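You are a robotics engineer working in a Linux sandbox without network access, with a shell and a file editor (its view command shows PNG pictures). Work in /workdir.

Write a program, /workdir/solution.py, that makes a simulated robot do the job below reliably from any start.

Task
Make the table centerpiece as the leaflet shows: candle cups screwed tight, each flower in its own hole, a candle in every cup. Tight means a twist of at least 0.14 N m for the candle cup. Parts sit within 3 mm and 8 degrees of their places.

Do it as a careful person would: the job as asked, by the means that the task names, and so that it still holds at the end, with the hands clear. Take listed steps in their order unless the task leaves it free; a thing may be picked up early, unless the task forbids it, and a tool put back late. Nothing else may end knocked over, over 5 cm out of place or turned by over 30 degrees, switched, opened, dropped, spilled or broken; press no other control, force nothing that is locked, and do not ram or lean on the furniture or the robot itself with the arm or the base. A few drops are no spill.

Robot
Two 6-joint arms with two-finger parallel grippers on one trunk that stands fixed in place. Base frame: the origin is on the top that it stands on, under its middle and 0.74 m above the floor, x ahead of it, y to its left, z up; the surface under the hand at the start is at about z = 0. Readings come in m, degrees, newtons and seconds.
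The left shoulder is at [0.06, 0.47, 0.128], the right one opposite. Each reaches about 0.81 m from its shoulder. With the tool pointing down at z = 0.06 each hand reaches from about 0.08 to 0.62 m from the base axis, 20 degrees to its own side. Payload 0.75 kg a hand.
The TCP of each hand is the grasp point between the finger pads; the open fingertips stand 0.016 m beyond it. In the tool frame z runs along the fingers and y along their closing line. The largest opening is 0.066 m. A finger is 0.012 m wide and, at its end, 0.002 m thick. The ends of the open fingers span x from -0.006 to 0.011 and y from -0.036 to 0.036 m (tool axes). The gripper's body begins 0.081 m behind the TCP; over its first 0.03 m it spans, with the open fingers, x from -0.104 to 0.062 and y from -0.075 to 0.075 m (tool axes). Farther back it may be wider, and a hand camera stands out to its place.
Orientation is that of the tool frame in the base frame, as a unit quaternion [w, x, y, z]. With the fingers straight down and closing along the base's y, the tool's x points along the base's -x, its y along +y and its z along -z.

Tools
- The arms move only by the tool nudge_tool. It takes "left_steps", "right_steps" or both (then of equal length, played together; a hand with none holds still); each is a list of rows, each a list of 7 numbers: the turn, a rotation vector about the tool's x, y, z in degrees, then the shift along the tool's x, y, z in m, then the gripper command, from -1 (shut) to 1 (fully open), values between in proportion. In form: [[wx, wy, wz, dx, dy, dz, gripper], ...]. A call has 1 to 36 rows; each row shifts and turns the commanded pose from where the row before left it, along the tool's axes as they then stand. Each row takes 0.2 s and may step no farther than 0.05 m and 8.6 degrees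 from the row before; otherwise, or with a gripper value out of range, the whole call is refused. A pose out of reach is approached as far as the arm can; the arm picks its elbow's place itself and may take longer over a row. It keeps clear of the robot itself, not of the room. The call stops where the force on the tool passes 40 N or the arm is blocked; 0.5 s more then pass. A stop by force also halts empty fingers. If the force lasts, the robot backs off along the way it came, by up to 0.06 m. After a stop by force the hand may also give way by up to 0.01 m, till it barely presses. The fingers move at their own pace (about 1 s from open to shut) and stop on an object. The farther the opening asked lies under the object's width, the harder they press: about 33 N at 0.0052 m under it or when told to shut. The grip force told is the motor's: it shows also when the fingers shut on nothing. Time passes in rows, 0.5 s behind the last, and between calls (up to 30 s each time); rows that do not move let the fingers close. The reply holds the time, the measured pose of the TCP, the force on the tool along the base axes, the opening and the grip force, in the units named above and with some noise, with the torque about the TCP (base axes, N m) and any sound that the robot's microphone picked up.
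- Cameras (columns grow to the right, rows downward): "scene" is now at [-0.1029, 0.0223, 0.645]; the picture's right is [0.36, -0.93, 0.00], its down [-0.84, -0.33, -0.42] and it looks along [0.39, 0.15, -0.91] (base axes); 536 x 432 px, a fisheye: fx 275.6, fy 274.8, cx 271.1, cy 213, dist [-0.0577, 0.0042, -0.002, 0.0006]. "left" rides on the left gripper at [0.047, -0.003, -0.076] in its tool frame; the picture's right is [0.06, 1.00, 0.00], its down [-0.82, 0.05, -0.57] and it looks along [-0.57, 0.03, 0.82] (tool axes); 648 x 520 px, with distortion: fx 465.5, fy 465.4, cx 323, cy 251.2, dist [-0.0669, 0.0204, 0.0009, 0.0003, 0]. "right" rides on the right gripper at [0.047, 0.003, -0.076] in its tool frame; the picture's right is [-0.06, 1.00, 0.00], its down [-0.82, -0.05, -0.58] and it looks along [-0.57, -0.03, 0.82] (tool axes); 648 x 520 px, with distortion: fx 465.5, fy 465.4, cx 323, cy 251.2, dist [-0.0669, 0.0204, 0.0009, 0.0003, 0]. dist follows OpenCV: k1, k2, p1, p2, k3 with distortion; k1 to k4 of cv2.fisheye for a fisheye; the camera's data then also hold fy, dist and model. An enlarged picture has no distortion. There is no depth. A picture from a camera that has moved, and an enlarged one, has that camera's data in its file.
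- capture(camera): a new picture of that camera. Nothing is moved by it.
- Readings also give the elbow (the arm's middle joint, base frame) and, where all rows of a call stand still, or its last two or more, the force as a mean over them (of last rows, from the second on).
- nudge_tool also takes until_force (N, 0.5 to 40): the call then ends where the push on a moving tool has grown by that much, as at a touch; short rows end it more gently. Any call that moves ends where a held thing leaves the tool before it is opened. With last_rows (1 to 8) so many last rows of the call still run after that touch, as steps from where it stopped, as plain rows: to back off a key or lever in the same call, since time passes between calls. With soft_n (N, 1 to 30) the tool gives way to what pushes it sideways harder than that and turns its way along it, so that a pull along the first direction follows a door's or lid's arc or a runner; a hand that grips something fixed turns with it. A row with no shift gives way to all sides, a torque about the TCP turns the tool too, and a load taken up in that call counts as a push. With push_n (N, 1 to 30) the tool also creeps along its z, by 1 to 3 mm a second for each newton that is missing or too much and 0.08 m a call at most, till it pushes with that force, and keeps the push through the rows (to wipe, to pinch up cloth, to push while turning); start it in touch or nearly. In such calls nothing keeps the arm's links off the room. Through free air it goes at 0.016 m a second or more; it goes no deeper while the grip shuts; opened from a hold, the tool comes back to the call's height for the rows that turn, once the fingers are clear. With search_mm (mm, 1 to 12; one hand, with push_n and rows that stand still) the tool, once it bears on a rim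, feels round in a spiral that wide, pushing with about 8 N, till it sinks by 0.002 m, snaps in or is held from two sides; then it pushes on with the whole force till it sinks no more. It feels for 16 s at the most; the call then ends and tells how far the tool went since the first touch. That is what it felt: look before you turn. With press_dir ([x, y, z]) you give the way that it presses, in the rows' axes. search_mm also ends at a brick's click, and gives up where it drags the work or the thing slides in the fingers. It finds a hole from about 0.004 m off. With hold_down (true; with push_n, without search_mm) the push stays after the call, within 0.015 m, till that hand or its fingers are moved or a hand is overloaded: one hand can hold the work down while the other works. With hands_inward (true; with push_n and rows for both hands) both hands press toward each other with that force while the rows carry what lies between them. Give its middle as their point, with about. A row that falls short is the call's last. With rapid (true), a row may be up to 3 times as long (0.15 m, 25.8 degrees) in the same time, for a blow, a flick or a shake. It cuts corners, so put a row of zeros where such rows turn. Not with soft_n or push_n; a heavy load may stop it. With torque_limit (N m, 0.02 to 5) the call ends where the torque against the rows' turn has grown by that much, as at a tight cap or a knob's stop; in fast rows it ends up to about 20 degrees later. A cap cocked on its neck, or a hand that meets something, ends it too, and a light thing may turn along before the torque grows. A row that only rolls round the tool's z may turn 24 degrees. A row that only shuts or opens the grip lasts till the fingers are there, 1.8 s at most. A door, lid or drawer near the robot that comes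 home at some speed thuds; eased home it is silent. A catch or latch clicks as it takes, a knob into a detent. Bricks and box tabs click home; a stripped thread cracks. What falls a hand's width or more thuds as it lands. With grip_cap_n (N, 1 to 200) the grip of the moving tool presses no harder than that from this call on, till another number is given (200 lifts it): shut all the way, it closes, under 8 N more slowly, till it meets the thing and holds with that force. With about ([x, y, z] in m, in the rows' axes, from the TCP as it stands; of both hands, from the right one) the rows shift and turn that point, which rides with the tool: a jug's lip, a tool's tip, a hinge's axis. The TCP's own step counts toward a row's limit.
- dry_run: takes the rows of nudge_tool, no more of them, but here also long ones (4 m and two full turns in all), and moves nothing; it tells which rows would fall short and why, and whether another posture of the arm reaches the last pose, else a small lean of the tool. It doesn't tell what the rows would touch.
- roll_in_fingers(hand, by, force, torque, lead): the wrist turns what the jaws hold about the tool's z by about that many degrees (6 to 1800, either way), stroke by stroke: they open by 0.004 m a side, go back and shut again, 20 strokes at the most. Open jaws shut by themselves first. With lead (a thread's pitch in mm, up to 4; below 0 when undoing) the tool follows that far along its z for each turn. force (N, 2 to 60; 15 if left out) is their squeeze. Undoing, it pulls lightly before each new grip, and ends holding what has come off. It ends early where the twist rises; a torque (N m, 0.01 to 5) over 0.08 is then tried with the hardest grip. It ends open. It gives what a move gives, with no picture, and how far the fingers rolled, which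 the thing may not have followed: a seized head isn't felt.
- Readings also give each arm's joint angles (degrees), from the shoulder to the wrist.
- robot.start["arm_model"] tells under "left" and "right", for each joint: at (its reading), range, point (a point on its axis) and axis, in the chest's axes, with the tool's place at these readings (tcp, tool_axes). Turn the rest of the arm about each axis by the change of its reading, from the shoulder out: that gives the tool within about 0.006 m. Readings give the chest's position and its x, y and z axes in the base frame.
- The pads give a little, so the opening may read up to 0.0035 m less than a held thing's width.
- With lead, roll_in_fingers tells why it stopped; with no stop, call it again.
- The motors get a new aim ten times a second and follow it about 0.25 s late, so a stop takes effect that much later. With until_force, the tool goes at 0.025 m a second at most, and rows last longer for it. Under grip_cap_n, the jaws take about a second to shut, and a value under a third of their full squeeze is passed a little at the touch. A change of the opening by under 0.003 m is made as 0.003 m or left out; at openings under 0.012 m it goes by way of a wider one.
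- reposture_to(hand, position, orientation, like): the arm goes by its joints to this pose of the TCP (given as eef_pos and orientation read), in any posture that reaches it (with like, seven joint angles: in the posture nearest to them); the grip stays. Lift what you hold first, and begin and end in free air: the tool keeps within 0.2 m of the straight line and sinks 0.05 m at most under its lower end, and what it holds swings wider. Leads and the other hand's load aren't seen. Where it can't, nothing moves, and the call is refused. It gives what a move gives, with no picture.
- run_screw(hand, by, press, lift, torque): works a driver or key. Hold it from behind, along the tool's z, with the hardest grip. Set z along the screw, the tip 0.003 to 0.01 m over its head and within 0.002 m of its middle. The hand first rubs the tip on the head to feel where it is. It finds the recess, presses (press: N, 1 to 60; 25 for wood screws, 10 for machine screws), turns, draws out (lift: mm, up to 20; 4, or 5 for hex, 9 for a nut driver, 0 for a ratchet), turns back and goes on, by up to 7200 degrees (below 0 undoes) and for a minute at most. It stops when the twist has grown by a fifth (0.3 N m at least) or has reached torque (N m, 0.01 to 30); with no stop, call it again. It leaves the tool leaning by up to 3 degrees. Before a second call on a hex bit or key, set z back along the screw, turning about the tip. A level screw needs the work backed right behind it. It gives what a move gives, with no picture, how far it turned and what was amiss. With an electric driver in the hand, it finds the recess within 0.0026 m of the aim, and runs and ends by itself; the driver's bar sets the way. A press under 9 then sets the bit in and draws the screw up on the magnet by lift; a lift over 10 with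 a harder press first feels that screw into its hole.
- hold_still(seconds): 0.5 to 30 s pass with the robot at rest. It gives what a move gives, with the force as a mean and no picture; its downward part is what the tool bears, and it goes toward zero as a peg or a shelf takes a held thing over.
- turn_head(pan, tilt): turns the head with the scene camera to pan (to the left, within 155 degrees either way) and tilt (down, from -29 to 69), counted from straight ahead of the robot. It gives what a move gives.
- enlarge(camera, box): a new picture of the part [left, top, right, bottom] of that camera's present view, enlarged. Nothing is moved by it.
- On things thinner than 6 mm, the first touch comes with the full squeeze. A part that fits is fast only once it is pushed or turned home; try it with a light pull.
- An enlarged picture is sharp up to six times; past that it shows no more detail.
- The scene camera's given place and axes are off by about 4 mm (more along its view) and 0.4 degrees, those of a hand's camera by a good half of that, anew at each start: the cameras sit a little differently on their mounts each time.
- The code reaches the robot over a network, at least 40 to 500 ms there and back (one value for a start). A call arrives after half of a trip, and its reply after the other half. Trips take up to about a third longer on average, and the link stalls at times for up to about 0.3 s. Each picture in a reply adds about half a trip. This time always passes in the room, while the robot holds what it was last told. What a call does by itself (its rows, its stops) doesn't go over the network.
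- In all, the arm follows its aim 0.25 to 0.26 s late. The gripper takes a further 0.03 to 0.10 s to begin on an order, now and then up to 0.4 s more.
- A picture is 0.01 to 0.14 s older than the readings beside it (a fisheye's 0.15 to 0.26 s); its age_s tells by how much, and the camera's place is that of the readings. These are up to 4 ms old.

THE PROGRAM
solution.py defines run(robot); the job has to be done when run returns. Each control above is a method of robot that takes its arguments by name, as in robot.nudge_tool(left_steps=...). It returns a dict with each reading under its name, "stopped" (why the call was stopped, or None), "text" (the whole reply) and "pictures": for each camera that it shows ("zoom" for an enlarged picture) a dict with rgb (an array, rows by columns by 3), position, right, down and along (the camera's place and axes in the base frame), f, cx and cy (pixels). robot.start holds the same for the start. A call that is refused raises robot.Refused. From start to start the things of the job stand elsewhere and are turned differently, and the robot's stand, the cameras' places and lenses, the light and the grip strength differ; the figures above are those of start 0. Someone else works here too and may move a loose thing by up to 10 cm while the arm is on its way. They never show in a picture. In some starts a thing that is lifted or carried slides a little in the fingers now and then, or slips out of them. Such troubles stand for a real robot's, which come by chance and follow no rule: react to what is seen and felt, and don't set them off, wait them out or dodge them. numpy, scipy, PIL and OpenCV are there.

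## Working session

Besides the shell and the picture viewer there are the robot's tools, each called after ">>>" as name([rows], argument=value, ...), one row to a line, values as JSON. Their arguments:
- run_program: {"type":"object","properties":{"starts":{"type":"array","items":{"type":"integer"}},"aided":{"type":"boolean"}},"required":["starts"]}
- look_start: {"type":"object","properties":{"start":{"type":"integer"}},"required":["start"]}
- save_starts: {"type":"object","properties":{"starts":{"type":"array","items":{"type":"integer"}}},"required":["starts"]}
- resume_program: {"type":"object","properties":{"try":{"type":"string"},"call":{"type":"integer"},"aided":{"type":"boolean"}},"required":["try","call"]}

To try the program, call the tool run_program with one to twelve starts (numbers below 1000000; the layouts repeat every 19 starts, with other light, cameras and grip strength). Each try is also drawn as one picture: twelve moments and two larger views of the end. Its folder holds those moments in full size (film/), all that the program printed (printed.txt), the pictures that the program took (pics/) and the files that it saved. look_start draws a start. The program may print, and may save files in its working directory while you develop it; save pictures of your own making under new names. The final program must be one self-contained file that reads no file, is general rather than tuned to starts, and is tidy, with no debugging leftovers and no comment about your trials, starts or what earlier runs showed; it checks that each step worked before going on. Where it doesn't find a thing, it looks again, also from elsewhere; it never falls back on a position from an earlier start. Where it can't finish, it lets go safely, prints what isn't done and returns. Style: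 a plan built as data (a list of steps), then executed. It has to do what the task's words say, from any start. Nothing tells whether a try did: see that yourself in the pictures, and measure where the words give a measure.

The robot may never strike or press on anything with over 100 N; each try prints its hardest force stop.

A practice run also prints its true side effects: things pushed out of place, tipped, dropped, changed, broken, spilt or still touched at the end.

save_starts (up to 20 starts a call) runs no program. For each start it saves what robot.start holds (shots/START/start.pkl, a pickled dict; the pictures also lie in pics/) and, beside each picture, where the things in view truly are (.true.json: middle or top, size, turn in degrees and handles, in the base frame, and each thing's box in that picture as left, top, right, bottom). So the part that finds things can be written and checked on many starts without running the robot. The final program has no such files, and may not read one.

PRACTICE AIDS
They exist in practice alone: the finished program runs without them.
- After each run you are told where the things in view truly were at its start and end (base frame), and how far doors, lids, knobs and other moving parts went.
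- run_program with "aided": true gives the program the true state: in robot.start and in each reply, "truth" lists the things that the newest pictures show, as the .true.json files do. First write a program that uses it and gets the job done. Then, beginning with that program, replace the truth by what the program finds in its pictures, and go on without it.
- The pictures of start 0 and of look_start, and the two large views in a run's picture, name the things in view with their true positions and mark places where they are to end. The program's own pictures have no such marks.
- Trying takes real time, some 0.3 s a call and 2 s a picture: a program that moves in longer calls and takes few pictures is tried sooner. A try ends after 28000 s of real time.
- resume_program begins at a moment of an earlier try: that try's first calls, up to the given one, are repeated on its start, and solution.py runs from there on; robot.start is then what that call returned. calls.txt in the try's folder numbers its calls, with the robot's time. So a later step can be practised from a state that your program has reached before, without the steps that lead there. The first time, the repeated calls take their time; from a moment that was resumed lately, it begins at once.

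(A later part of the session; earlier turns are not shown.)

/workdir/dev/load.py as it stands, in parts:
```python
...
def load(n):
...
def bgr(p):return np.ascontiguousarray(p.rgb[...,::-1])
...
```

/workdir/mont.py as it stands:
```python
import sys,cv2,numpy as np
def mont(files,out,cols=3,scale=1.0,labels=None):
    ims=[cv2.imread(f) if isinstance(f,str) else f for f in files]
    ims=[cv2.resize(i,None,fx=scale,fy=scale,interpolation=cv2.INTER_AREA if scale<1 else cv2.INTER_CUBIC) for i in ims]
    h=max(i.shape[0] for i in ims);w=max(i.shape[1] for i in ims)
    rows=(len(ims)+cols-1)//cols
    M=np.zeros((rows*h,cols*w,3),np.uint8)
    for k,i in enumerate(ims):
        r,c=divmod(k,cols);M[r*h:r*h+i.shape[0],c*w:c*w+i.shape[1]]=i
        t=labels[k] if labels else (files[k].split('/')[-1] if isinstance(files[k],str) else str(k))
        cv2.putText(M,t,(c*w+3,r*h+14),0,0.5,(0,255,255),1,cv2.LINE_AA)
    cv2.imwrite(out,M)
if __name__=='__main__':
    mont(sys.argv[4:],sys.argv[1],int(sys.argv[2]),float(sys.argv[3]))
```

```bash
cd /workdir && cat src/85*.py; cat dev/harness.py dev/exp14.py lg.sh sub.py build.py
```

```text
# ---------------------------------------------------------------- fitting the parts

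TIGHT = 0.27  # N m as read; the wrist's own friction is part of it
RELAY_COST = 3.0
TIGHT_SPOT = 5.0  # a pick that adds more cost than this is better not tried as the part lies


@dataclass(eq=False)
class Seat:
    """Where a part belongs: its lower end in the planter's axes, and how high above that it begins to enter."""
    shape: Shape
    name: str
    place: np.ndarray
    depth: float
    base: "Seat" = None  # the seat that has to be filled first
    part: Thing = None
    tried: bool = False  # whether a part has been brought here since the last look
    done: bool = False


def stroke_lengths(q, ok):
    """For each of the SPINS: through how many of them the hand can turn on clockwise from there."""
    onward = ok & np.roll(ok, 1) & (np.abs(q - np.roll(q, 1, 0)).max(1) < 45 * DEG)
    return np.cumprod([np.roll(onward, step) for step in range(len(ok) - 1)], 0).sum(0)


class Fitter(Handler):
    """Brings parts to their seats."""

    def seat_pose(self, seat, height=0):
        return self.room.planter.pose @ shift(seat.place + UP * height)

    def way_to_seat(self, arm, hold, width, seat):
        """The best way to seat a part held like that: its cost (infinite if there is none), spin and stroke."""
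        poses = self.seat_pose(seat) @ SPINS @ invert(hold)
        heights = (0, seat.depth + 0.015, APPROACH + 0.005)
        q, ok, strain = reachable(arm, *(raised(poses, height) for height in (-0.004, *heights)))
        costs, strokes = np.full(len(SPINS), np.inf), np.zeros(len(SPINS))
        if ok.any():
            gap = np.min([self.clearance(arm, arm.solve(raised(poses[ok], height))[0], width + 0.01, without=[seat.part], alone=True)
                          for height in heights], 0)
            costs[ok] = np.where(gap > 0, 1.5 * strain[ok] + 2 * np.clip(1 - gap / 0.007, 0, 1) ** 2, np.inf)
        if seat.shape is CUP:
            strokes = stroke_lengths(q, np.isfinite(costs) & (strain < 0.7))
            costs = np.where(strokes > 2, costs + 4 / np.sqrt(strokes + 0.01), np.inf)
        else:
            costs += 0.03 * np.abs(q[:, 5])
        costs += 0.6 * np.maximum(np.cos(q[:, 2] - arm.crook), 0)  # a folded arm is steadier
        best = np.argmin(costs)
        return costs[best], SPINS[best], strokes[best] * 2 * np.pi / len(SPINS)

    def costs_to_seat(self, seat):
        """For each arm and grip: what it costs from there to get the part seated."""
        shape = seat.shape
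        seating = np.array([grip in shape.seating_grips for grip in shape.grips])
        costs = np.array([[self.way_to_seat(arm, grip.hold, grip.width, seat)[0] + 0.01 * abs(grip.angle)
                           if fits else np.inf for grip, fits in zip(shape.grips, seating)] for arm in self.arms])
        if shape is CUP:
            costs = np.where(seating, np.minimum(costs, costs.min() + RELAY_COST), costs)
        for _ in range(3):
            costs = np.minimum(costs, (pass_costs(shape) * (1 + 2 * (shape is CUP)) + costs[::-1, None]).min(-1))
        return costs

    def best_way(self, thing, onward):
        """The cheapest way to pick the part up and get it seated: cost, arm, grip, the tool's pose and its opening."""
        ways = [(cost + min(onward[number, index], 9), arm, thing.shape.grips[index], pose, opening)
                for number, arm in enumerate(self.arms) for cost, index, pose, opening in self.ways_to_take(arm, thing)]
        return min(ways, key=lambda way: way[0] + self.chance.uniform(0, self.whim),
                   default=(20, self.nearest_arm(thing), None, None, None))

    def lies_on_planter(self, thing):
        return self.room.ground(thing.middle[None])[0] == MOSS_HEIGHT

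    def times_sought(self, thing):
        return sum(length(thing.middle - place) < 0.02 for place in self.sought)

    def fetch(self, seat):
        """Picks up the part that is easiest to bring to the seat; one that lies on the planter goes first."""
        shape = seat.shape
        self.map_table()
        if not self.loose(shape):
            self.search(shape)
        onward = self.costs_to_seat(seat)
        ways = {thing: self.best_way(thing, onward) for thing in self.loose(shape)}
        thing = min(ways, key=lambda thing: ways[thing][0] - 3 * thing.quality - 5 * self.lies_on_planter(thing)
                    + 2 * self.times_sought(thing))
        failures = self.times_sought(thing)
        self.sought.append(thing.middle)
        thing = self.study(thing, ways[thing][1])
        cost, arm, grip, pose, opening = self.best_way(thing, onward)
        if (cost > onward.min() + TIGHT_SPOT or failures % 3 == 2) and self.make_room(thing):
            return
        if grip is None:
            raise Setback("the " + shape.name + " cannot be reached")
        say("pick", shape.name, thing.middle, "tilt", round(np.arccos(thing.pose[2, 2]) / DEG), "q", round(thing.quality, 2), arm.side, grip.station, grip.angle, "cost", round(cost, 2), "open", opening, truth_error(self.last_picture, thing.shape, thing.pose))
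        self.pick_up(arm, thing, grip, pose, opening)
        if shape in FLOWERS and self.lies_on_planter(thing) and thing.pose[2, 2] < 0.9:
            self.put_down(arm)
        else:
            self.measure(arm)

    def advance(self, seat):
        """Does the next thing that brings a part nearer to the seat; gives whether it has been put in."""
        arm = next((arm for arm in self.arms if arm.held), None)
        if arm is None:
            return self.fetch(seat)
        shape = seat.shape
        if arm.held.shape is not shape:
            return self.put_down(arm)
        passes = np.array([hands_apart(arm.hold, arm.opening, grip).min() for grip in shape.grips])
        if shape.can_seat(arm.hold, 8) and np.isfinite(self.way_to_seat(arm, arm.hold, arm.opening, seat)[0]):
            if arm.hold_is_sure:
                return self.put_in(arm, seat)
            self.offer(arm, shape.grips[np.argmin(passes + self.chance.uniform(0, 0.3, len(passes)))])
            return False
        passes += self.costs_to_seat(seat)[1 - self.arms.index(arm)] + self.chance.uniform(0, self.whim, len(passes))
        if np.isinf(passes.min()) or shape is CUP and shape.can_seat(arm.hold, 8):
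            self.put_down(arm)
        else:
            self.hand_over(arm, shape.grips[np.argmin(passes)])
        return False

    def hover(self, arm, seat, place):
        """Brings the hand over the seat and finds the planter from there; place is the tool in the seat's axes."""
        self.park(self.other(arm))
        self.go(arm, arm.solve(self.seat_pose(seat, APPROACH) @ place)[0])
        before = self.room.planter.pose
        if not self.follow_planter(self.picture(arm)):
            say("NO MOSS")
            self.park(arm)
            self.track_planter()
            self.go(arm, arm.solve(self.seat_pose(seat, APPROACH) @ place)[0])
        moved = length(carry(self.room.planter.pose, seat.place) - carry(before, seat.place))
        say("planter moved %.1f" % (moved * 1e3))
        if moved > 0.008:
            raise Setback("the planter has been moved")

    def enter(self, arm, seat, place):
        """Brings the part's lower end into the mouth of its seat, feeling round a little if it meets the rim."""
        tip = arm.hold[:3, 3]
        for attempt in range(4):
            aside = shift([*self.chance.normal(0, 0.8 * MM * (attempt > 0), 2), 0])
            above = self.seat_pose(seat, seat.depth + 0.005) @ aside @ place
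            self.slide(arm, raised(above, 0.003), 0.008)
            self.settle(arm, above, tip, 0.7 * MM, 2.5 * MM)
            track = [self.height_in(arm, seat, True)]
            for down in MM * np.array([3, 6, 9, 12]):
                self.settle(arm, raised(above, -down), tip, 0.7 * MM, 1.5 * MM, tries=1)
                track.append(self.height_in(arm, seat, True))
            say("enter", (aside[:2, 3] * 1e3).round(1), *(np.array(track) * 1e3).round(1), arm.force)
            if seat.shape in FLOWERS and self.drift(arm) > 1.5 * MM:
                return False
            if self.height_in(arm, seat) < seat.depth - 0.003:
                return True
        return False

    def put_in(self, arm, seat):
        """Lowers the held part into its seat and lets go; gives False if it has shifted in the fingers on the way."""
        _, spin, stroke = self.way_to_seat(arm, arm.hold, arm.opening, seat)
        self.hover(arm, seat, spin @ invert(arm.hold))
        self.check_hold(arm)
        if not arm.hold_is_sure:
            return False
        place, seat.tried = spin @ invert(arm.hold), True
        if not self.enter(arm, seat, place):
            self.lift(arm, 0.04)
            arm.hold_is_sure, seat.tried = False, arm.opening < 0.003
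            raise Setback("the " + seat.shape.name + " did not go in")
        if seat.shape is CUP:
            self.twist(arm, seat, place, stroke, 0.002)
        else:
            self.slide(arm, self.seat_pose(seat, -0.002) @ place, 0.003)
        say("down", (self.height_in(arm, seat, True) * 1e3).round(1), arm.force, arm.opening)
        self.let_go(arm, 0.01)
        self.lift(arm)
        return True

    def height_in(self, arm, seat, full=False):
        return carry(invert(self.seat_pose(seat)) @ arm.pose, arm.hold[:3, 3])[slice(None) if full else 2]

    def twist(self, arm, seat, place, stroke, height):
        """Turns the held cup clockwise by one stroke at most; gives how far it went and whether it is tight."""
        def turn_to(start, end, step, **options):
            angles = np.linspace(start, end, int((end - start) / step) + 2)[1:]
            self.trace(arm, self.seat_pose(seat, height) @ turn(2, -angles) @ place, **options)

        def turned(near):
            now = invert(self.seat_pose(seat)) @ arm.pose @ invert(place) @ turn(2, near)
            return near - np.arctan2(now[1, 0], now[0, 0])

        def resistance():
            return -arm.torque @ arm.pose[:3, 2]

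        angle = short_steps = 0
        while angle < stroke - DEG and resistance() < TIGHT:
            short_steps = 3 if resistance() > 0.11 else max(short_steps - 1, 0)
            goal = min(angle + (3 if short_steps else 90) * DEG, stroke)
            try:
                turn_to(angle, goal, 6 * DEG, **({} if short_steps else {"torque_limit": 0.11}))
                angle = goal
            except Setback:
                angle, short_steps = max(turned(goal), angle + 2 * DEG), 5
            say("twist", "%.0f" % (angle / DEG), "tz %.2f" % resistance(), (self.height_in(arm, seat, True) * 1e3).round(1), arm.opening, self.peek(arm, seat) if resistance() > TIGHT else "")
            if arm.opening < 0.025:
                raise Setback("the fingers slid off the candle cup")
        return angle, resistance() >= TIGHT

    def tighten(self, seat):
        """Turns a cup that stands on its stud, stroke by stroke, until it is tight."""
        ways = [(*self.way_to_seat(arm, grip.hold, grip.width, seat), arm, grip) for arm in self.arms for grip in CUP.seating_grips]
        cost, spin, stroke, arm, grip = min(ways, key=lambda way: way[0] + 0.01 * abs(way[4].angle) + self.chance.uniform(0, self.whim))
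        if np.isinf(cost):
            raise Setback("the candle cup cannot be reached")
        say("tighten", arm.side, grip.angle, round(stroke / DEG))
        place, height = spin @ invert(grip.hold), 0.002
        self.set_grip(arm, grip.width + LEEWAY)
        self.hover(arm, seat, place)
        self.slide(arm, self.seat_pose(seat, 0.025) @ place)
        self.settle(arm, self.seat_pose(seat, 0.025) @ place, carry(grip.hold, UP * grip.station), MM, 4 * MM, tries=4)
        self.slide(arm, self.seat_pose(seat, height) @ place, 0.006)
        for _ in range(int(1800 * DEG / stroke) + 1):
            seat.part.pose = self.seat_pose(seat, height) @ spin
            self.line_up(arm, seat.part.pose @ invert(grip.hold), carry(grip.hold, UP * grip.station))
            self.shut_on(arm, seat.part, grip)
            angle, tight = self.twist(arm, seat, place, stroke, height - MM)
            self.let_go(arm)
            seat.part.pose = self.seat_pose(seat)
            if tight:
                return self.lift(arm)
            self.trace(arm, self.seat_pose(seat, height) @ turn(2, -np.linspace(angle, 0, int(angle / (8 * DEG)) + 2)) @ place)
        self.lift(arm)
        raise Setback("the candle cup does not get tight")

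    def sits(self, seat, pictures, slack):
        """The part in the seat as the pictures show it, and whether it sits at most that much too high."""
        shape, home = seat.shape, self.seat_pose(seat)
        floor = home[2, 3] + (0.04 if shape in FLOWERS else 0.002 if shape is CUP else seat.depth)
        part = Thing(shape, *fit_part(shape, home, pictures, (2 * MM, 2 * MM, 6 * MM), (0.03, 0.03, 0.1), floor=floor))
        off = part.middle - carry(home, shape.middle)
        note("fit", pose=part.pose, shape=shape.name, pics=[p.n for p in pictures])
        say("sits", seat.name, len(pictures), "q %.2f" % part.quality, (off * 1e3).round(1), truth_error(pictures[-1], shape, part.pose) if pictures else "")
        return part, part.quality > (0.5 if shape is CUP else 0.35) and length(off[:2]) < 0.005 and off[2] < slack

    def inspect(self, seat, slack=0.0022):
        """Looks from two sides whether a part sits in the seat, and enters it in the map if so."""
        room, middle = self.room, carry(self.seat_pose(seat), seat.shape.middle)
        for arm in self.arms:
            if arm.held:
                self.park(arm)
        room.things = [thing for thing in room.things if thing is not seat.part
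                       and (thing.seat or thing.holder or length(thing.middle - middle) > 0.025)]
        expected, seat.part = Thing(seat.shape, self.seat_pose(seat)), None
        room.things.append(expected)
        for _ in range(2):
            pictures = self.look_at(middle, 2, leans=(30, 45), half=0.1)
            for picture in pictures:
                self.follow_planter(picture)
            part, sits = self.sits(seat, pictures, slack)
            if sits:
                expected.pose, expected.seat, seat.part = part.pose, seat, expected
                break
        seat.tried = False
        return seat.part is not None

# ---- dev harness
import os, pickle, signal, sys, time, traceback
_LOG = []
_T0 = time.time()
_ST = {"n": 0, "t": 0.0, "body": None}
def note(tag, **data):
    _LOG.append(dict(tag=tag, n=_ST["n"], t=_ST["t"], **data))
def say(*a):
    np.set_printoptions(suppress=True, precision=3, linewidth=200)
    if str(a[0])=="SETBACK":
        _ST["set"]=_ST.get("set",0)+1
        if _ST["set"]>MAXSET:raise SystemExit
    with open("log.txt", "a") as f:
        print(f"[{_ST['n']} {_ST['t']:.0f}s {time.time()-_T0:.0f}r]", *a, file=f)
def _save():
    pickle.dump(_LOG, open("log.pkl", "wb"))
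def _dog(*a):
    print("WATCHDOG", flush=True); say("WATCHDOG", "".join(traceback.format_stack()[-6:])); _save(); os._exit(3)
class _Spy:
    def __init__(self, robot):
        self._r, self.start, self.Refused = robot, robot.start, robot.Refused
    def __getattr__(self, name):
        def f(**k):
            try:
                r = getattr(self._r, name)(**k)
            except self.Refused as e:
                say("REFUSED", name, e); raise
            _ST["n"] += 1; _ST["t"] = r.get("time", _ST["t"]); _ST["last"] = r
            note("call", name=name, k=k, r={a: b for a, b in r.items() if a != "pictures"})
            if r.get("stopped"): say("STOPPED", r["stopped"].replace("; the commanded pose is now the measured one","").replace("stopped in ",""))
            s = [l for l in r["text"].split("\n") if "sound" in l or "heard" in l or "microphone" in l]
            if s: say("SOUND", s)
            return r
        return f
_picture = Body.picture
def _spy_picture(self, arm=None, points=None):
    p = _picture(self, arm, points); p.n = _ST["n"]; p.truth = _ST["last"].get("truth"); self.last_picture = p
    note("pic", cam=arm.side if arm else "scene", pose=p.pose, f=p.focus, c=p.centre, truth=p.truth,
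         arms=[(a.q, a.opening) for a in self.arms])
    return p
Body.picture = _spy_picture
_follow = Body.follow
def _spy_follow(self, arm, path, far=False, **o):
    q0 = arm.q; _follow(self, arm, path, far, **o)
    note("follow", side=arm.side, q0=q0, goal=path[-1], q=arm.q, lag=arm.lag(), local=not far, rows=len(path), known=arm.aim_known)
Body.follow = _spy_follow
def _key(robot):return tuple(robot.start["left_eef_pos"])+(round(robot.start["pictures"]["scene"]["f"],2),)
def quick_ready(b):
    f='/workdir/dev/cal/%s.pkl'%'_'.join(map(str,_key(b.robot)))
    if not os.path.exists(f):
        Surveyor.get_ready(b);views=[]
        pickle.dump(dict(arms=[(a.errors,a.lag_sums) for a in b.arms],planter=b.room.planter.__dict__,scene=b.scene_error,views=[(v.rgb,v.focus,v.centre,v.pose) for v in views]),open('cal_'+os.path.basename(f),'wb'));return
    c=pickle.load(open(f,'rb'))
    for a,(e,a.lag_sums) in zip(b.arms,c['arms']):a.set_errors(e)
    b.room.planter=Planter.__new__(Planter);b.room.planter.__dict__.update(c['planter']);b.scene_error=c['scene']
    for a in b.arms:b.reset_aim(a);b.park(a)
    b.turn_head(0,60)
    b.map_table();b.find_bow([b.picture(points=carry(b.room.planter.pose,corners(0,[.19,.1,.03])))]+[Picture(dict(rgb=r,f=f,cx=c_[0],cy=c_[1]),p) for r,f,c_,p in c['views']])
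SH={'rose pick':ROSE,'hydrangea pick':HYDRANGEA,'marigold pick':MARIGOLD,'candle cup':CUP,'taper candle':CANDLE}
def true_pose(t):
    h,l=(t['yaw']-90)*DEG,t['tilt']*DEG;ax=np.array([np.cos(h)*np.sin(l),np.sin(h)*np.sin(l),np.cos(l)])
    return along(np.array(t['centre'])-ax*t['size'][2]/2,ax)
def truth_near(p,P,name=''):
    T=[t for t in p.truth if name in t['name']]
    return min(T,key=lambda t:length(np.array(t['centre'])-P)) if T else None
def truth_error(p,shape,pose):
    T=[t for t in p.truth or [] if SH.get(t['name']) is shape]
    if not T:return ''
    t=min(T,key=lambda t:length(np.array(t['centre'])-pose[:3,3]))
    return 'TRUTH d%s tilt %d/%.1f'%(((carry(pose,UP*t['size'][2]/2)-t['centre'])*1e3).round(1),t['tilt'],np.arccos(pose[2,2])/DEG)
def _peek(self,arm,seat):
    c=self.seat_pose(seat)[:3,3];p=self.picture(arm,corners(c+UP*.02,[.03,.03,.03]))
    if not p.truth:return ''
    t=truth_near(p,c,'cup');u=truth_near(p,c,'planter')
    return (t and (t['yaw'],t['tilt'],t['foot_top_z'][0]),u and (u['centre'][:2],u['yaw']))
Body.peek=_peek
def run(robot):
    signal.signal(signal.SIGALRM, _dog); signal.alarm(LIMIT)
    pickle.dump(dict(robot.start),open("start.pkl","wb"))
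    try:
        main(_Spy(robot))
    except (Exception,SystemExit):
        say(traceback.format_exc()); print(traceback.format_exc()[-100:])
    say("end"); _save()
LIMIT=9000
MAXSET=16
def main(robot):
    b=Builder(robot);plan=make_plan();b.build(plan)
    print([s.name for _,S in plan for s in S if not s.done])
#!/bin/bash
cat /workdir/runs/$(printf %03d $1)_start${2:-*}/log.txt | sed 's/  */ /g; s/^\[\([0-9]*\) [^]]*\]/\1/; s/\[ /[/g; s/ \]/]/g' | cut -c1-${W:-200}
def sub(f,a,b):
    f='/workdir/src/'+[x for x in __import__('os').listdir('/workdir/src') if x.startswith(str(f))][0]
    s=open(f).read();assert s.count(a)==1,(f,a,s.count(a));open(f,'w').write(s.replace(a,b))
def cut(f,a,b,new):
    f='/workdir/src/'+[x for x in __import__('os').listdir('/workdir/src') if x.startswith(str(f))][0]
    s=open(f).read();assert s.count(a)==1,(f,a);i=s.index(a);j=s.index(b,i) if b else len(s);open(f,'w').write(s[:i]+new+s[j:])
import glob,sys,re
s=''.join(open(f).read() for f in sorted(glob.glob('/workdir/src/*.py')))
if len(sys.argv)>1:
    s=s.replace('def run(robot):','def real_run(robot):')+open('/workdir/dev/harness.py').read()+'\n'+open(sys.argv[1]).read()
    open('/workdir/dev/sol.py','w').write(s)
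else:
    s=''.join(l for l in s.splitlines(True) if not re.match(r'\s*(note|say)\(',l))
open('/workdir/solution.py','w').write(s.rstrip('\n')+'\n')
compile(s,'solution.py','exec');print(len(s.splitlines()),'lines')
```

```bash
cd /workdir && cat dev/t52.py dev/t55.py dev/t53.py dev/load.py dev/held.py; ls runs/037_start29 runs/037_start29/pics | head -30
```

```text
from load import *
L,P=load('37_29');ks=sorted(P)[:2];p=P[ks[0]];pose=rough_planter(p);print(ks,pose)
q=P[ks[1]]
flat=q.flatten(pose,MAP_HALF,MAP_STEP)
colour=log_colour(flat);colour-=np.median(colour[100:-100,100:-100],(0,1))
other=morph((colour[...,0]-colour[...,1]>.16)|(colour[...,1]<-.8),cv2.MORPH_CLOSE,3)
for px in blobs(other,100):
    pt=map_points(px.mean(0));print(len(px),pt.round(3),np.ptp(px,axis=0)*MAP_STEP,length(HOLES-pt).min().round(4))
mont([cv2.resize(bgr(p),(800,440)),np.ascontiguousarray(flat[:440,:800,::-1]),np.dstack([other[:440,:800]*255]*3).astype(np.uint8)],'/workdir/v/a.png',2)
from load import *
import re
R=np.load('/tmp/light.npy');print('left>195',R[R[:,5]>195][:,[0,5]].astype(int).tolist())
L,P=load('37_29')
for k in sorted(P)[:6:2]:print(k,P[k].pose[2,2].round(2),np.percentile(P[k].rgb[...,1],[30,50,70]))
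pos,neg=[],[]
for d in ['37_%d'%s for s in(19,20,21,22,23,25,27,28,30,31,34)]+['33_5','33_7','33_13']:
    L,P=load(d)
    for e in tags(L,'fit'):
        if not e['pics'] or e['pose'][2,2]<.99:continue
        z=e['pose'][2,3]
        if e['shape']=='candle' and abs(z-.064)<.006:home=along(e['pose'][:3,3]*[1,1,0]+UP*.0635,UP);box=pos
        elif e['shape']=='candle cup' and abs(z-.046)<.002:home=along(e['pose'][:3,3]+UP*.0175,UP);box=neg
        else:continue
        pics=[P[k] for k in e['pics']]
        if box is pos and not any(t['name']=='taper candle' and length(np.array(t['centre'])-home[:3,3]-UP*.062)<.015 for t in pics[0].truth):continue
        a=[fit_part(CANDLE,home,pics,(2*MM,2*MM,6*MM),(.03,.03,.1),floor=home[2,3]+.0225,by_colour=c) for c in(True,False)]
        box.append((a[0][1],a[1][1],*[(p[2,3]-home[2,3])*1e3 for p,_ in a],len(pics)))
        if box is pos and (a[0][1]<.5 or a[1][1]<.7) or box is neg and max(a[0][1],a[1][1])>.45:print('pos' if box is pos else 'neg',d,e['n'],np.round(box[-1],2))
for nm,v in(('pos',pos),('neg',neg)):
    v=np.array(v)
    for n in(1,2):
        if (v[:,4]==n).any():print(nm,n,(v[:,4]==n).sum(),np.percentile(v[v[:,4]==n,:4],[0,10,50,90,100],0).round(2).T.tolist())
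from load import *
ims=[];W=int(os.environ.get('W',330))
for a in sys.argv[1:]:
    d,ks=a.split(':');L,P=load(d)
    for k in map(int,ks.split(',')):
        k=max(x for x in P if x<=k);p=P[k]
        for im in (bgr(p).copy(),classes(p)):
            cv2.putText(im,a.split(':')[0]+' %d'%k,(25,30),0,.9,(0,0,255),2)
            ims.append(cv2.resize(im,(W,int(W*.8)),interpolation=cv2.INTER_AREA))
mont(ims,'/workdir/v/a.png',int(os.environ.get('C',6)))
import pickle,glob,sys,os,numpy as np,cv2
sys.path.insert(0,'/workdir/dev');sys.path.insert(0,'/workdir')
from sol import *
from mont import mont
np.set_printoptions(suppress=True,precision=4,linewidth=200)
def rundir(n):
    a,_,b=str(n).partition('_');return glob.glob(f'/workdir/runs/{int(a):03d}_start{b or "*"}')[0]
DATA=['11_2']+['16_%d'%i for i in(1,3,6,7,8,11,13,16,18)]
class Stub:
    Refused=KeyError
    def __init__(s,i):s.start=pickle.load(open(f'/workdir/shots/{i}/start.pkl' if os.path.exists(f'/workdir/shots/{i}') else glob.glob(f'/workdir/runs/*_start{i}/start.pkl')[0],'rb'))
def load(n):
    d=rundir(n);L=pickle.load(open(d+'/log.pkl','rb'))
    F=sorted(glob.glob(d+'/pics/*_zoom.png'),key=lambda f:int(os.path.basename(f).split('_')[0]))
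    E=[e for e in L if e['tag']=='pic'];P={}
    F=F[len(F)-len(E):] if len(F)>len(E) else F
    for e,f in zip(E,F):
        P[e['n']]=(e,f)
    class Pics(dict):
        def __getitem__(s,k):
            e,f=dict.__getitem__(s,k)
            p=Picture(dict(rgb=cv2.imread(f)[...,::-1],f=e['f'],cx=e['c'][0],cy=e['c'][1]),e['pose']);p.truth=e['truth'];p.cam=e['cam'];p.n=k;p.e=e
            return p
    return L,Pics(P)
def tags(L,t):return [e for e in L if e['tag']==t]
def bgr(p):return np.ascontiguousarray(p.rgb[...,::-1])
def truth_shift(L):
    c=tags(L,'calib')[0];t=[t for t in tags(L,'truth')[0]['things'] if 'planter' in t['name']][0];y=t['yaw']*DEG
    return np.append(c['planter'][:2,3]-np.array(t['centre'][:2])-.002*np.array([-np.sin(y),np.cos(y)]),0)
PAL=dict(wax=(255,255,255),wood=(40,70,130),green=(0,255,0),amber=(0,200,255),pink=(120,100,255),purple=(255,60,160))
def classes(p):
    im=np.full(p.rgb.shape,90,np.uint8);im[p.colours['pink']==0]=0
    for k,c in PAL.items():im[p.colours[k]>0]=c
    return im

def room_of(d,L):
    b=Surveyor(Stub(int(d.split('_')[1])));r=b.room;r.unknown=[]
    r.planter=Planter.__new__(Planter);r.planter.pose=tags(L,'calib')[0]['planter'].copy()
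    y=[t for t in tags(L,'truth')[0]['things'] if 'planter' in t['name']][0]['yaw']*DEG
    if r.planter.pose[:2,0]@[np.cos(y),np.sin(y)]<0:r.planter.pose=r.planter.pose@turn(2,np.pi)
    return b,r
def draw(im,p,things,boxes=()):
    for t in things:
        for k,s,px,n in outline(t.shape,t.pose,p):
            for u in px:im[int(round(u[1])),int(round(u[0]))]=(255,255,0) if t.shape is CUP else (0,0,255) if t.shape is CANDLE else (0,255,255)
        u=p.project(t.middle)
        if p.shows(t.middle):cv2.putText(im,'%.2f'%t.quality,(int(u[0])+15,int(u[1])-15),0,.45,(255,255,255),1)
    for pose,half in boxes:
        c=corners(0,half);c=carry(pose,c);c[:,2]=np.maximum(c[:,2],0);u=p.project(c)
        for i in range(8):
            for j in(1,2,4):
                if i&j and abs(u[[i,i^j]]).max()<3000:cv2.line(im,tuple(u[i].astype(int).tolist()),tuple(u[i^j].astype(int).tolist()),(255,0,0),1)
    return im
def compare(T,t,sh):
    S=SH[t['name']];m=np.array(t['centre'])+sh;mid=lambda x:carry(x.pose,UP*t['size'][2]/2)
    c=min([x for x in T if x.shape.colour==S.colour],key=lambda x:length(mid(x)-m),default=None)
    if c is None or length(mid(c)-m)>.045:return None,None,None
    return c,(mid(c)-m)*1e3,np.arccos(c.pose[2,2])/DEG-t['tilt']
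from load import *
import sol
def body_of(d):
    b=Builder(Stub(int(d.split('_')[1])))
    f='%s.pkl'%'_'.join(map(str,sol._key(b.robot)))
    L,P=load(d);cal=tags(L,'calib')
    E=cal[-1]['errors'] if cal else [e for e,_ in pickle.load(open('/workdir/dev/cal/'+f,'rb'))['arms']]
    for a,e in zip(b.arms,E):a.set_errors(e)
    return b,L,P
def held_sets(d,name='candle'):
    b,L,P=body_of(d)
    for e in tags(L,'fit'):
        if e['shape']!=name or not e['pics']:continue
        p=P[e['pics'][0]]
        if p.cam=='scene':continue
        k=int(p.cam=='right');q,op=p.e['arms'][k];T=b.arms[k].tool(q);hold=invert(T)@e['pose']
        if length(invert(hold)[:2,3])<.025 and op<.045 and -.02<invert(hold)[2,3]<.14:
            S=[P[n] for n in e['pics']];yield e['pics'],T,hold,[p.within(T) for p in S]
runs/037_start29:
calls.txt
film
film.png
log.pkl
log.txt
pics
printed.txt
solution.py
start.pkl

runs/037_start29/pics:
000_left.json
000_left.png
000_right.json
000_right.png
000_scene.json
000_scene.png
007_scene.json
007_scene.png
008_zoom.json
008_zoom.png
009_zoom.json
009_zoom.png
011_scene.json
011_scene.png
012_zoom.json
012_zoom.png
013_zoom.json
013_zoom.png
```

```bash
cd /workdir/dev && python3 - <<'E'
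from load import *
L,P=load('37_29');ks=sorted(P)[:2]
a=cv2.imread('/workdir/runs/037_start29/pics/000_left.png');b=cv2.imread('/workdir/shots/101/pics/000_left.png') if os.path.exists('/workdir/shots/101/pics/000_left.png') else a
mont([cv2.resize(bgr(P[ks[0]]),(700,500)),cv2.resize(bgr(P[ks[1]]),(700,500)),cv2.resize(a,(700,500)),cv2.resize(b,(700,500))],'/workdir/v/a.png',2)
E
ls /workdir/shots/101/pics
```

```text
000_left.json
000_left.png
000_left.true.json
000_right.json
000_right.png
000_right.true.json
000_scene.json
000_scene.png
000_scene.true.json
```

View /workdir/v/a.png

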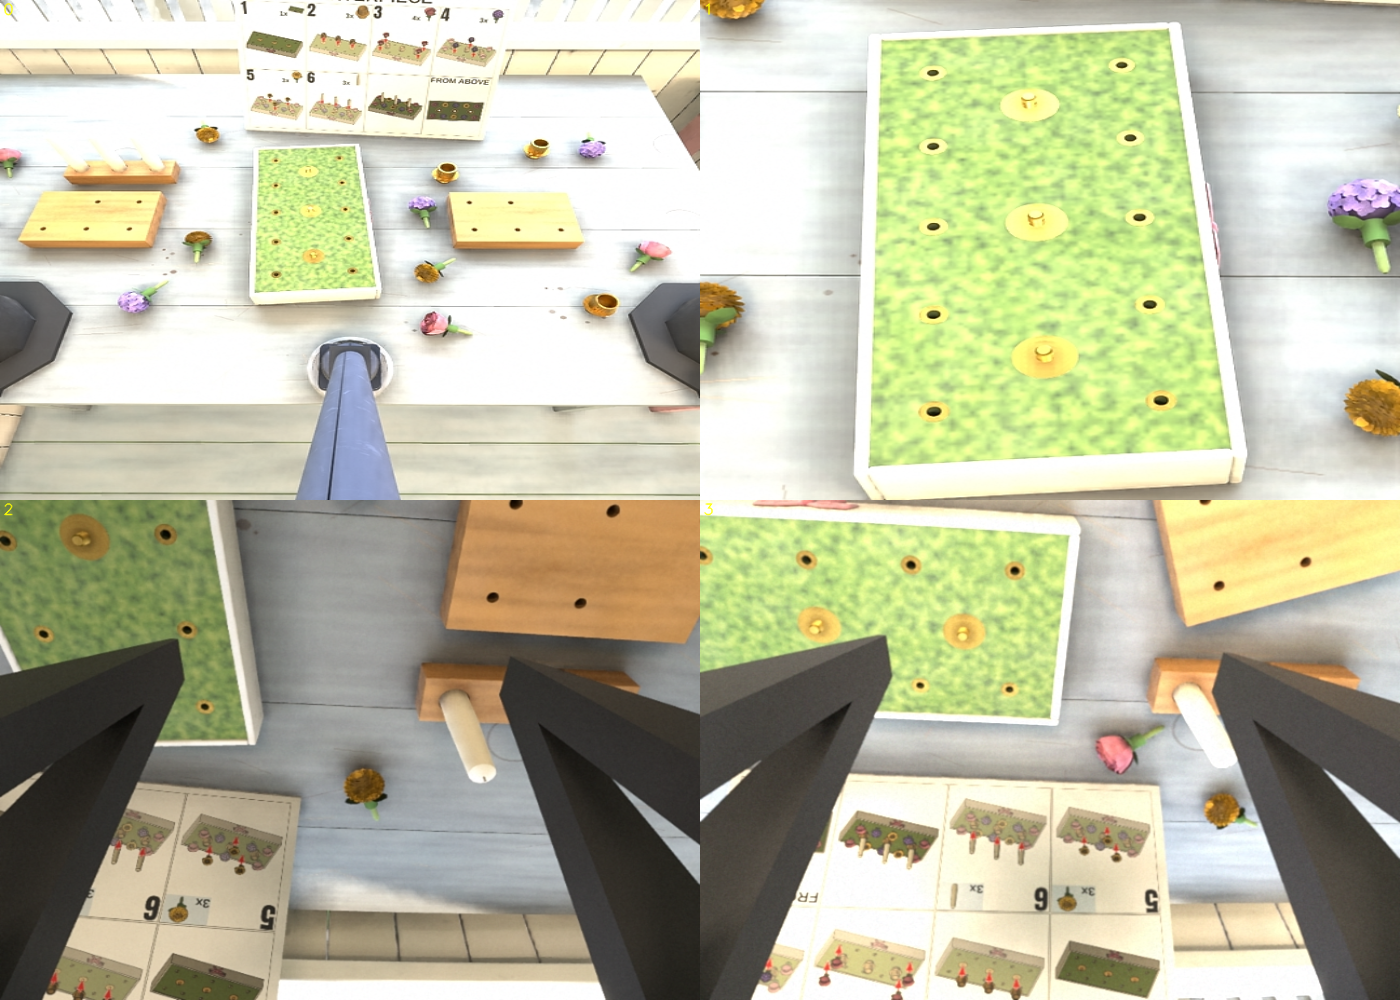

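```bash
cd /workdir && for s in 19 20 21 22 23 25 27 28 30 31 34; do echo "-- $s: $(W=110 ./lg.sh 37 $s | grep "SETBACK\|STOPPED\|SOUND\|LOST" | grep -v "torque grew" | sed 's/SETBACK //' | tr '\n' ';' | cut -c1-700)"; done
```

```text
-- 19: 
-- 20: 467 the rose did not go in;663 the hydrangea has been moved;1125 the candle is not where it seemed to be;1138 the candle is not where it seemed to be;1151 the candle is not where it seemed to be;1244 the candle keeps shifting in the fingers;1362 the candle keeps shifting in the fingers;1369 the candle is not seen well in the fingers;1375 the candle is not seen well in the fingers;1377 no free spot was found for the candle;1383 the candle is not seen well in the fingers;1390 the candle is not seen well in the fingers;1396 the candle is not seen well in the fingers;1398 no free spot was found for the candle;1404 the candle is not seen well in the fingers;1411 the candle is not seen well in the
-- 21: 
-- 22: 1052 the marigold did not go in;
-- 23: 1269 the candle is not where it seemed to be;
-- 25: 135 the candle cup did not go in;180 the candle cup did not go in;1042 the marigold is not where it seemed to be;
-- 27: 324 the fingers missed the candle cup;
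-- 28: 72 the candle cup is not where it seemed to be;85 the candle cup is not where it seemed to be;98 the candle cup is not where it seemed to be;477 no clear way for the right arm;539 the rose is not where it seemed to be;
-- 30: 683 the rose is not where it seemed to be;
-- 31: 175 the fingers missed the candle cup;1084 the marigold did not go in;
-- 34: 315 the candle cup has been moved;846 no hydrangea was found;1062 the marigold is not where it seemed to be;
```

```bash
cd /workdir && W=170 ./lg.sh 37 25 | sed -n 1,22p; echo; W=170 ./lg.sh 37 27 | awk '$1>=295 && $1<=345'; echo; W=170 ./lg.sh 37 31 | awk '$1>=150 && $1<=200'
```

```text
55 bow None -2.9523809523809526
55 ===== screw on candle cup stud 1
66 pick candle cup [0.428 -0.163 0.02] tilt 0 q 0.72 right 0.031 0 cost 3.98 open 0.046 TRUTH d[8.8 6.9 -1.4] tilt 0/0.1
69 hover 1.0 0.72 [-0.846 0.988 -0.679]
72 shut right candle cup 0.031 0 w 0.0286 off [-0.383 0.592 -1.129]
74 measure right 1 q 0.86 True moved [0.3 -0.6 0.2] ang -0 w 0.0283 TRUTH d[7.7 8.1 -2.2] tilt 0/0.4
74 put down candle cup [0.158 0.026 0.019] tilt 0
93 pick candle cup [0.158 0.026 0.02] tilt 0 q 0.99 left 0.031 0 cost 0.97 open 0.046 TRUTH d[4.8 3.6 -0.7] tilt 0/0.1
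96 hover 1.0 0.99 [0.195 -0.22 -0.451]
102 shut left candle cup 0.031 0 w 0.0283 off [-0.199 -0.189 -0.979]
104 measure left 1 q 0.91 True moved [-0.4 0.6 -0.] ang -0 w 0.0283 TRUTH d[4.2 4.9 -0.2] tilt 0/0.1
106 planter moved 0.2
107 measure left 1 q 0.76 True moved [-0.1 0.1 0.1] ang -0 w 0.0283 TRUTH d[2.2 6.1 -1.1] tilt 0/0.4
113 enter [0. 0.] [-0.3 -0.3 14.3] [0.1 -1.3 10.7] [1. 0.9 9.1] [1. 1.1 9.] [1.1 1.1 8.9] [-2.1 0.8 11.8]
119 enter [1.3 -0.4] [1.1 -0.1 16.7] [2.3 0.1 13.8] [2.1 -0.3 10.4] [1.6 -0.2 9.3] [2.3 -0.1 9.1] [-1.2 0.9 12.6]
129 enter [-1.2 -0.8] [-1.6 -0.4 14.] [-1.3 -1.3 12.6] [-1. -1. 9.1] [-0.7 -0.8 9.] [-0. -0.3 8.9] [-5.8 4.9 13.2]
134 enter [-1.8 2.3] [-1.8 2.7 16.3] [-2.6 3. 13.4] [-1.6 3. 9.] [-1.1 3.3 8.9] [-0.8 3.8 8.8] [-4.7 4.8 10.7]
135 SETBACK the candle cup did not go in
141 measure left 2 q 0.9 True moved [0.4 -0. 0.2] ang 0 w 0.0283 TRUTH d[6.8 6.7 -0.9] tilt 84/85.0
144 planter moved 0.0
145 measure left 1 q 0.76 True moved [-0.2 0.1 0.] ang 0 w 0.0283 TRUTH d[2. 6.6 -1.6] tilt 3/0.3
151 enter [0. 0.] [0.3 -0.3 14.4] [-0.9 -0.1 11.5] [-1. -0.2 9.] [1.1 0.4 8.5] [1.2 0.4 8.5] [-4.1 5.9 11.]

300 sits stud 2 2 q 0.99 [-0.5 -0.1 0.2] TRUTH d[-23.2 -99.2 0.2] tilt 0/0.2
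300 ===== screw on candle cup stud 3
312 pick candle cup [0.497 -0.415 0.021] tilt 0 q 0.99 right 0.031 0 cost 1.13 open 0.046 TRUTH d[-2.9 -1.1 0.4] tilt 0/0.0
315 hover 1.0 0.99 [0.233 0.048 -0.765]
323 shut right candle cup 0.031 0 w 0.0 off [0.676 0.754 -0.157]
324 SETBACK the fingers missed the candle cup
339 pick candle cup [0.59 -0.414 0.021] tilt 0 q 0.99 right 0.031 0 cost 1.15 open 0.046 TRUTH d[-2.5 -1.6 0.5] tilt 0/0.1
342 hover 1.0 0.99 [-0.006 0.335 -0.818]

156 sits stud 1 2 q 0.99 [-0.1 -0.1 -0.7] TRUTH d[194.3 432.7 45.3] tilt 0/0.6
156 ===== screw on candle cup stud 2
168 pick candle cup [0.142 -0.342 0.019] tilt 0 q 0.99 right 0.031 0 cost 1.46 open 0.046 TRUTH d[-9.1 -0.2 -1.8] tilt 0/0.1
171 hover 1.0 0.99 [0.383 1.015 0.025]
174 shut right candle cup 0.031 0 w 0.0 off [-0.255 -0.566 -0.505]
175 SETBACK the fingers missed the candle cup
190 pick candle cup [0.196 -0.373 0.019] tilt 0 q 0.98 right 0.031 0 cost 1.43 open 0.046 TRUTH d[-8.3 -0.1 -1.9] tilt 0/0.2
193 hover 1.0 0.98 [0.526 0.019 0.348]
196 shut right candle cup 0.031 0 w 0.0296 off [0.505 0.765 -0.327]
198 measure right 1 q 0.89 True moved [-0.5 0.2 -0.2] ang -0 w 0.0296 TRUTH d[-8.7 0.1 -1.7] tilt 0/0.3
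200 planter moved 0.9
```

```bash
cd /workdir && cat dev/t39.py dev/t45.py dev/t33.py; W=170 ./lg.sh 37 22 | awk '$1>=1020 && $1<=1075'; echo; W=170 ./lg.sh 37 31 | awk '$1>=1060 && $1<=1105'; echo;  W=170 ./lg.sh 37 20 | awk '$1>=440 && $1<=490'
```

```text
from load import *
d=sys.argv[1];L,P=load(d);ims=[]
W=int(os.environ.get('W',420))
for rg in sys.argv[2:]:
    lo,hi=map(int,rg.split('-'));ks=[k for k in P if lo<=k<=hi];print(ks,[P[k].cam for k in ks])
    for k in ks:
        p=P[k];im=bgr(p).copy()
        for e in tags(L,'fit'):
            if k in e['pics']:draw(im,p,[Thing([s for s in SHAPES if s.name==e['shape']][0],e['pose'])])
        ims.append(cv2.resize(im,(W,int(W*.8)),interpolation=cv2.INTER_AREA))
mont(ims,'/workdir/v/a.png',4)
from load import *
ims=[]
for a in sys.argv[1:]:
    d,ks=a.split(':');L,P=load(d)
    for k in map(int,ks.split(',')):
        p=P[k];im=bgr(p).copy();cv2.putText(im,a.split(':')[0]+' %d'%k,(5,20),0,.7,(255,255,255),2)
        ims.append(cv2.resize(im,(420,336),interpolation=cv2.INTER_AREA))
mont(ims,'/workdir/v/a.png',4)
from load import *
d=sys.argv[1];L,P=load(d);b=Builder(Stub(int(d.split('_')[1])))
for rg in sys.argv[2:]:
  lo,hi=map(int,rg.split('-'))
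  for e in tags(L,'call'):
    if lo<=e['n']<=hi:
        r=e['r'];k=e['k']
        if 'time' not in r or e['name'] in('enlarge',):print(e['n'],e['name'],k.get('camera'));continue
        s=k.get('hand') or ('left' if 'left_steps' in k else 'right')
        t=[l for l in r['text'].split('\n') if not any(l.startswith(x) for x in('time','left_','right_','chest','head'))]
        print(e['n'],e['name'][:5],s,len(k.get(s+'_steps',[])),'t%.1f'%r['time'],r[s+'_eef_pos'],np.round(r[s+'_joint angles']).astype(int).tolist(),np.round(r[s+'_force']).astype(int).tolist(),r[s+'_gripper_width'],' '.join(t)[:int(os.environ.get('W',200))])
1020 measure right 2 q 0.8 True moved [2.5 0.1 -2.5] ang -143 w 0.0139 TRUTH d[-0.3 2. 0.2] tilt 88/91.1
1024 shut left marigold 0.054 20 w 0.036 off [0.766 -0.232 -0.332]
1030 measure left 2 q 0.82 True moved [0.2 -2.3 -1.3] ang 19 w 0.036 TRUTH d[0. 1.9 -0.5] tilt 88/87.8
1033 planter moved 0.5
1034 pattern 0.08 [-5 2]
1039 measure left 2 q 0.69 True moved [-1.9 2.8 0.3] ang 17 w 0.0357 TRUTH d[1. 1.8 -0.8] tilt 101/99.6
1043 planter moved 0.0
1044 pattern 0.2 [0 0]
1050 enter [0. 0.] [-0.5 -0.3 27.4] [0.5 0.7 23.8] [0.8 1.4 22.] [-1. -1. 21.5] [-2.3 -2.4 21.2] [-1.4 2. 10.9]
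1051 pattern 0.13 [-2 12]
1052 SETBACK the marigold did not go in
1058 measure left 2 q 0.75 True moved [4.8 0.3 -2.5] ang 24 w 0.0357 TRUTH d[-0.2 1.6 -1.] tilt 71/70.9
1061 planter moved 0.3
1062 pattern 0.22 [0 0]
1068 enter [0. 0.] [0.3 0.6 27.7] [-0.1 0.2 25.5] [-0. 0. 21.7] [0.1 0.7 18.8] [-0.1 -0.3 16.7] [-0.2 0.4 2.9]
1069 pattern 0.21 [-1 1]
1070 down [-0.1 -0.2 -1.6] [-0.15 0.32 3.91] 0.0357

1064 enter [1.8 -0.7] [1.7 -1. 29.5] [0.8 -2.1 25.6] [2. -0.1 23.4] [1.7 0.5 21.3] [0.8 0.9 21.] [0.9 0.7 8.4]
1065 pattern 0.24 [0 4]
1075 enter [0. 0.3] [0.1 0.6 26.3] [0.1 0.6 26.3] [-0.5 2.6 23.2] [-0.9 1.3 20.6] [-0.9 1.2 20.6] [-1.5 -3.7 4.6]
1076 pattern 0.26 [0 4]
1082 enter [0.5 0.2] [0.4 0.4 29.6] [1.4 0.6 25.2] [-0. -0.7 22.4] [-0.5 -0.3 20.9] [-1.2 0.2 20.9] [3.3 3.9 4.3]
1083 pattern 0.23 [1 6]
1084 SETBACK the marigold did not go in
1090 measure right 2 q 0.84 True moved [9.6 0.6 -4.4] ang 28 w 0.0351 TRUTH d[-8.2 1. -0.9] tilt 114/112.6
1093 planter moved 0.5
1094 pattern 0.32 [0 0]
1101 enter [0. 0.] [0.2 -0.3 26.1] [0.2 -0.3 26.1] [-0.6 0.7 23.3] [-0.1 0.2 20.] [-0.1 -0.8 16.2] [-1. 0.4 1.2]
1102 pattern 0.32 [0 -1]
1103 down [-0.7 -0.5 -2.] [-0.25 -0.44 6.2] 0.0351

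440 pick rose [0.594 0.363 0.018] tilt 71 q 0.93 left 0.058 28 cost 0.79 open 0.055 TRUTH d[0.2 -1.9 -1.5] tilt 71/71.4
443 hover 0.93 0.93 [-0.068 0.384 0.836]
450 shut left rose 0.058 28 w 0.0359 off [-0.192 -0.483 -0.348]
452 measure left 1 q 0.86 True moved [1.2 0.5 0.2] ang 26 w 0.0359 TRUTH d[-0.4 -1.9 -0.7] tilt 72/71.7
454 planter moved 0.4
455 pattern 0.45 [0 0]
465 enter [0. 0.] [0.1 0.5 29.1] [0.5 0.8 26.3] [1. 0.1 23.3] [1.2 0.9 23.3] [-1.3 3.8 21.7] [-0.3 1.7 14.6]
466 pattern 0.31 [1 20]
467 SETBACK the rose did not go in
473 measure left 2 q 0.9 True moved [1.2 -2.6 -2.6] ang 29 w 0.0359 TRUTH d[-1.2 -1.5 -0.9] tilt 61/60.6
476 planter moved 0.3
477 pattern 0.46 [0 0]
488 enter [0. 0.] [-0.3 0.2 28.] [0.6 0. 25.5] [0.4 -0.1 21.8] [-0.3 0.5 20.3] [-0.8 -0.4 16.] [0.9 0.6 2.8]
489 pattern 0.47 [0 0]
490 down [-0.8 1.1 -1.3] [-0.36 -0.37 5.81] 0.0359
```

```bash
cd /workdir && W=170 ./lg.sh 37 25 | awk '$1>=151 && $1<=260' | grep -v "STOPPED" | cut -c1-150 | head -30; cd dev; python3 - <<'E'
from load import *
import re,glob
# entry statistics over all aided runs
from collections import Counter
for name in ('candle cup','flower','candle'):
    c=Counter()
    for f in glob.glob('/workdir/runs/03[37]_start*/log.txt'):
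        cur=None;n=0
        for l in open(f):
            if '=====' in l:
                if cur==name and n:c[n]+=1
                cur='candle cup' if 'candle cup stud' in l else 'candle' if 'in candle' in l else 'flower' if 'put in' in l else None;n=0
            elif ' enter ' in l:n+=1
    print(name,sorted(c.items()))
E
```

```text
151 enter [0. 0.] [0.3 -0.3 14.4] [-0.9 -0.1 11.5] [-1. -0.2 9.] [1.1 0.4 8.5] [1.2 0.4 8.5] [-4.1 5.9 11.]
164 enter [0.1 -0.5] [0.9 0.4 15.6] [-0.8 -0.8 12.] [-0.9 -1.2 9.] [-0.3 -0.7 8.8] [2. 1.3 8.4] [-2.9 2.8 11.2]
170 enter [-0.6 -0.7] [-0.5 -1.3 16.4] [-0.8 -0.5 12.5] [-0.7 0. 10.] [-0.6 -0.1 8.8] [-0.5 -0.2 8.7] [-2.9 3.6 7.1]
179 enter [0.6 0.1] [0.8 -0.4 14.5] [0.2 -0.6 10.7] [1.2 0.5 9.5] [2. 1.1 8.7] [2. 1.1 8.6] [-3.8 3.8 9.8]
180 SETBACK the candle cup did not go in
181 put down candle cup [0.158 0.021 0.019] tilt 0
201 pick candle cup [0.159 0.021 0.02] tilt 0 q 0.98 left 0.031 0 cost 1.0 open 0.046 TRUTH d[4.3 3.8 -0.7] tilt 0/0.1
204 hover 1.0 0.98 [0.039 -0.22 -0.35]
210 shut left candle cup 0.031 0 w 0.0289 off [-0.507 -0.23 1.048]
212 measure left 1 q 0.89 True moved [-0.3 0.2 -0.] ang -0 w 0.0289 TRUTH d[4.4 4. -1.1] tilt 0/0.2
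215 planter moved 0.2
216 measure left 1 q 0.77 True moved [-0. 0.2 0.1] ang -0 w 0.0289 TRUTH d[2.3 7. -0.7] tilt 0/0.1
225 enter [0. 0.] [0.3 -0. 16.5] [-0.8 -0.7 12.5] [-0.8 -0.9 9.] [1.8 0.1 8.4] [2.2 -0.5 4.1] [-6.5 3.5 6.3]
226 twist 70 tz -0.02 [0.6 -1.5 2.9] 0.0283 
228 twist 73 tz 0.08 [0.6 -1.5 2.8] 0.0283 
229 twist 76 tz 0.07 [0.4 -1.5 2.7] 0.0283 
230 twist 79 tz 0.06 [0.2 -1.3 2.8] 0.0283 
231 twist 82 tz 0.05 [0.4 -1.5 2.6] 0.0283 
232 twist 172 tz 0.04 [0.1 -0.4 2.3] 0.0281 
233 twist 262 tz 0.06 [0.6 -0.1 2.1] 0.0281 
234 twist 300 tz 0.05 [1.1 -0.3 1.9] 0.0281 
234 down [1.1 -0.3 1.9] [2.43 -3.49 -2.12] 0.0281
243 sits stud 1 2 q 0.90 [-0.4 0.4 2.2] TRUTH d[2.5 6.9 -0.8] tilt 0/0.8
243 tighten left 0 300
246 planter moved 0.6
249 shut left candle cup 0.031 0 w 0.0294 off [-0.264 -0.588 -0.053]
250 twist 90 tz 0.03 [0.5 -0.7 1.7] 0.0294 
251 twist 180 tz 0.03 [0. -1.6 1.6] 0.0294 
252 twist 270 tz 0.03 [-0.2 -2.1 1.1] 0.0294 
253 twist 300 tz 0.06 [0. -1.7 1.1] 0.0291 
candle cup [(1, 40), (2, 5), (3, 3), (4, 2), (9, 1)]
flower [(1, 153), (2, 7), (3, 6), (4, 1), (5, 2)]
candle [(1, 42), (2, 2)]
```

```bash
cd /workdir && W=150 ./lg.sh 37 23 | awk '$1>=1240 && $1<=1290' | cut -c1-150; W=150 ./lg.sh 37 20 | awk '$1>=1095 && $1<=1175' | cut -c1-150; cd dev; W=300 C=6 python3 t53.py 37_23:1266,1269 37_20:1107,1123,1125,1138
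```

```text
1243 enter [0. 0.] [0.4 0.4 28.7] [1. -1.1 23.8] [0.1 0. 20.4] [0.2 0.1 20.4] [-0.1 -0.5 14.4] [5.2 -7.9 2.2]
1244 down [0. -0.4 0.8] [5.84 -7.16 3.93] 0.0172
1253 sits cup 3 2 q 0.32 [-0.8 -0.2 -0.] TRUTH d[0.2 0. -0.] tilt 0/0.2
1257 sits cup 3 2 q 0.31 [-0.1 -0.2 0.] TRUTH d[0.6 0.2 0.] tilt 0/0.1
1269 SETBACK the candle is not where it seemed to be
1282 pick candle [0.409 0.059 0.105] tilt 0 q 0.32 left 0.1 10 cost 0.52 open 0.0335 TRUTH d[5.8 -7.4 -18.7] tilt 0/0.3
1285 hover 0.3 0.32 [2.627 -0.944 2.107]
1099 enter [0. 0.] [0.4 -0.1 27.4] [0.3 0.4 27.] [0.5 -0.1 20.3] [0.5 -0.3 20.2] [-0.1 -0.1 17.1] [1.8 -4.3 1.5]
1100 down [-0.3 1.9 0.5] [0.78 -3.01 10.57] 0.0172
1109 sits cup 3 2 q 0.26 [-0.2 -0.2 0.] TRUTH d[-1.4 -0.2 0.] tilt 0/0.2
1113 sits cup 3 2 q 0.23 [-0.2 -0.1 0.1] TRUTH d[-1.5 -0.1 0.1] tilt 0/0.4
1125 SETBACK the candle is not where it seemed to be
1138 SETBACK the candle is not where it seemed to be
1151 SETBACK the candle is not where it seemed to be
1164 pick candle [0.414 0.301 0.068] tilt 0 q 0.58 left 0.1 0 cost 0.27 open 0.0335 TRUTH d[0.3 -1. -0.9] tilt 0/0.0
1167 hover 0.42 0.58 [0.564 0.043 -0.118]
1172 shut left candle 0.1 0 w 0.0175 off [0.816 -0.181 -0.591]
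1174 measure left 1 q 0.83 True moved [-0.9 -0.6 -0.3] ang -0 w 0.0175 TRUTH d[-1.8 -59.8 51.9] tilt 0/0.9
```

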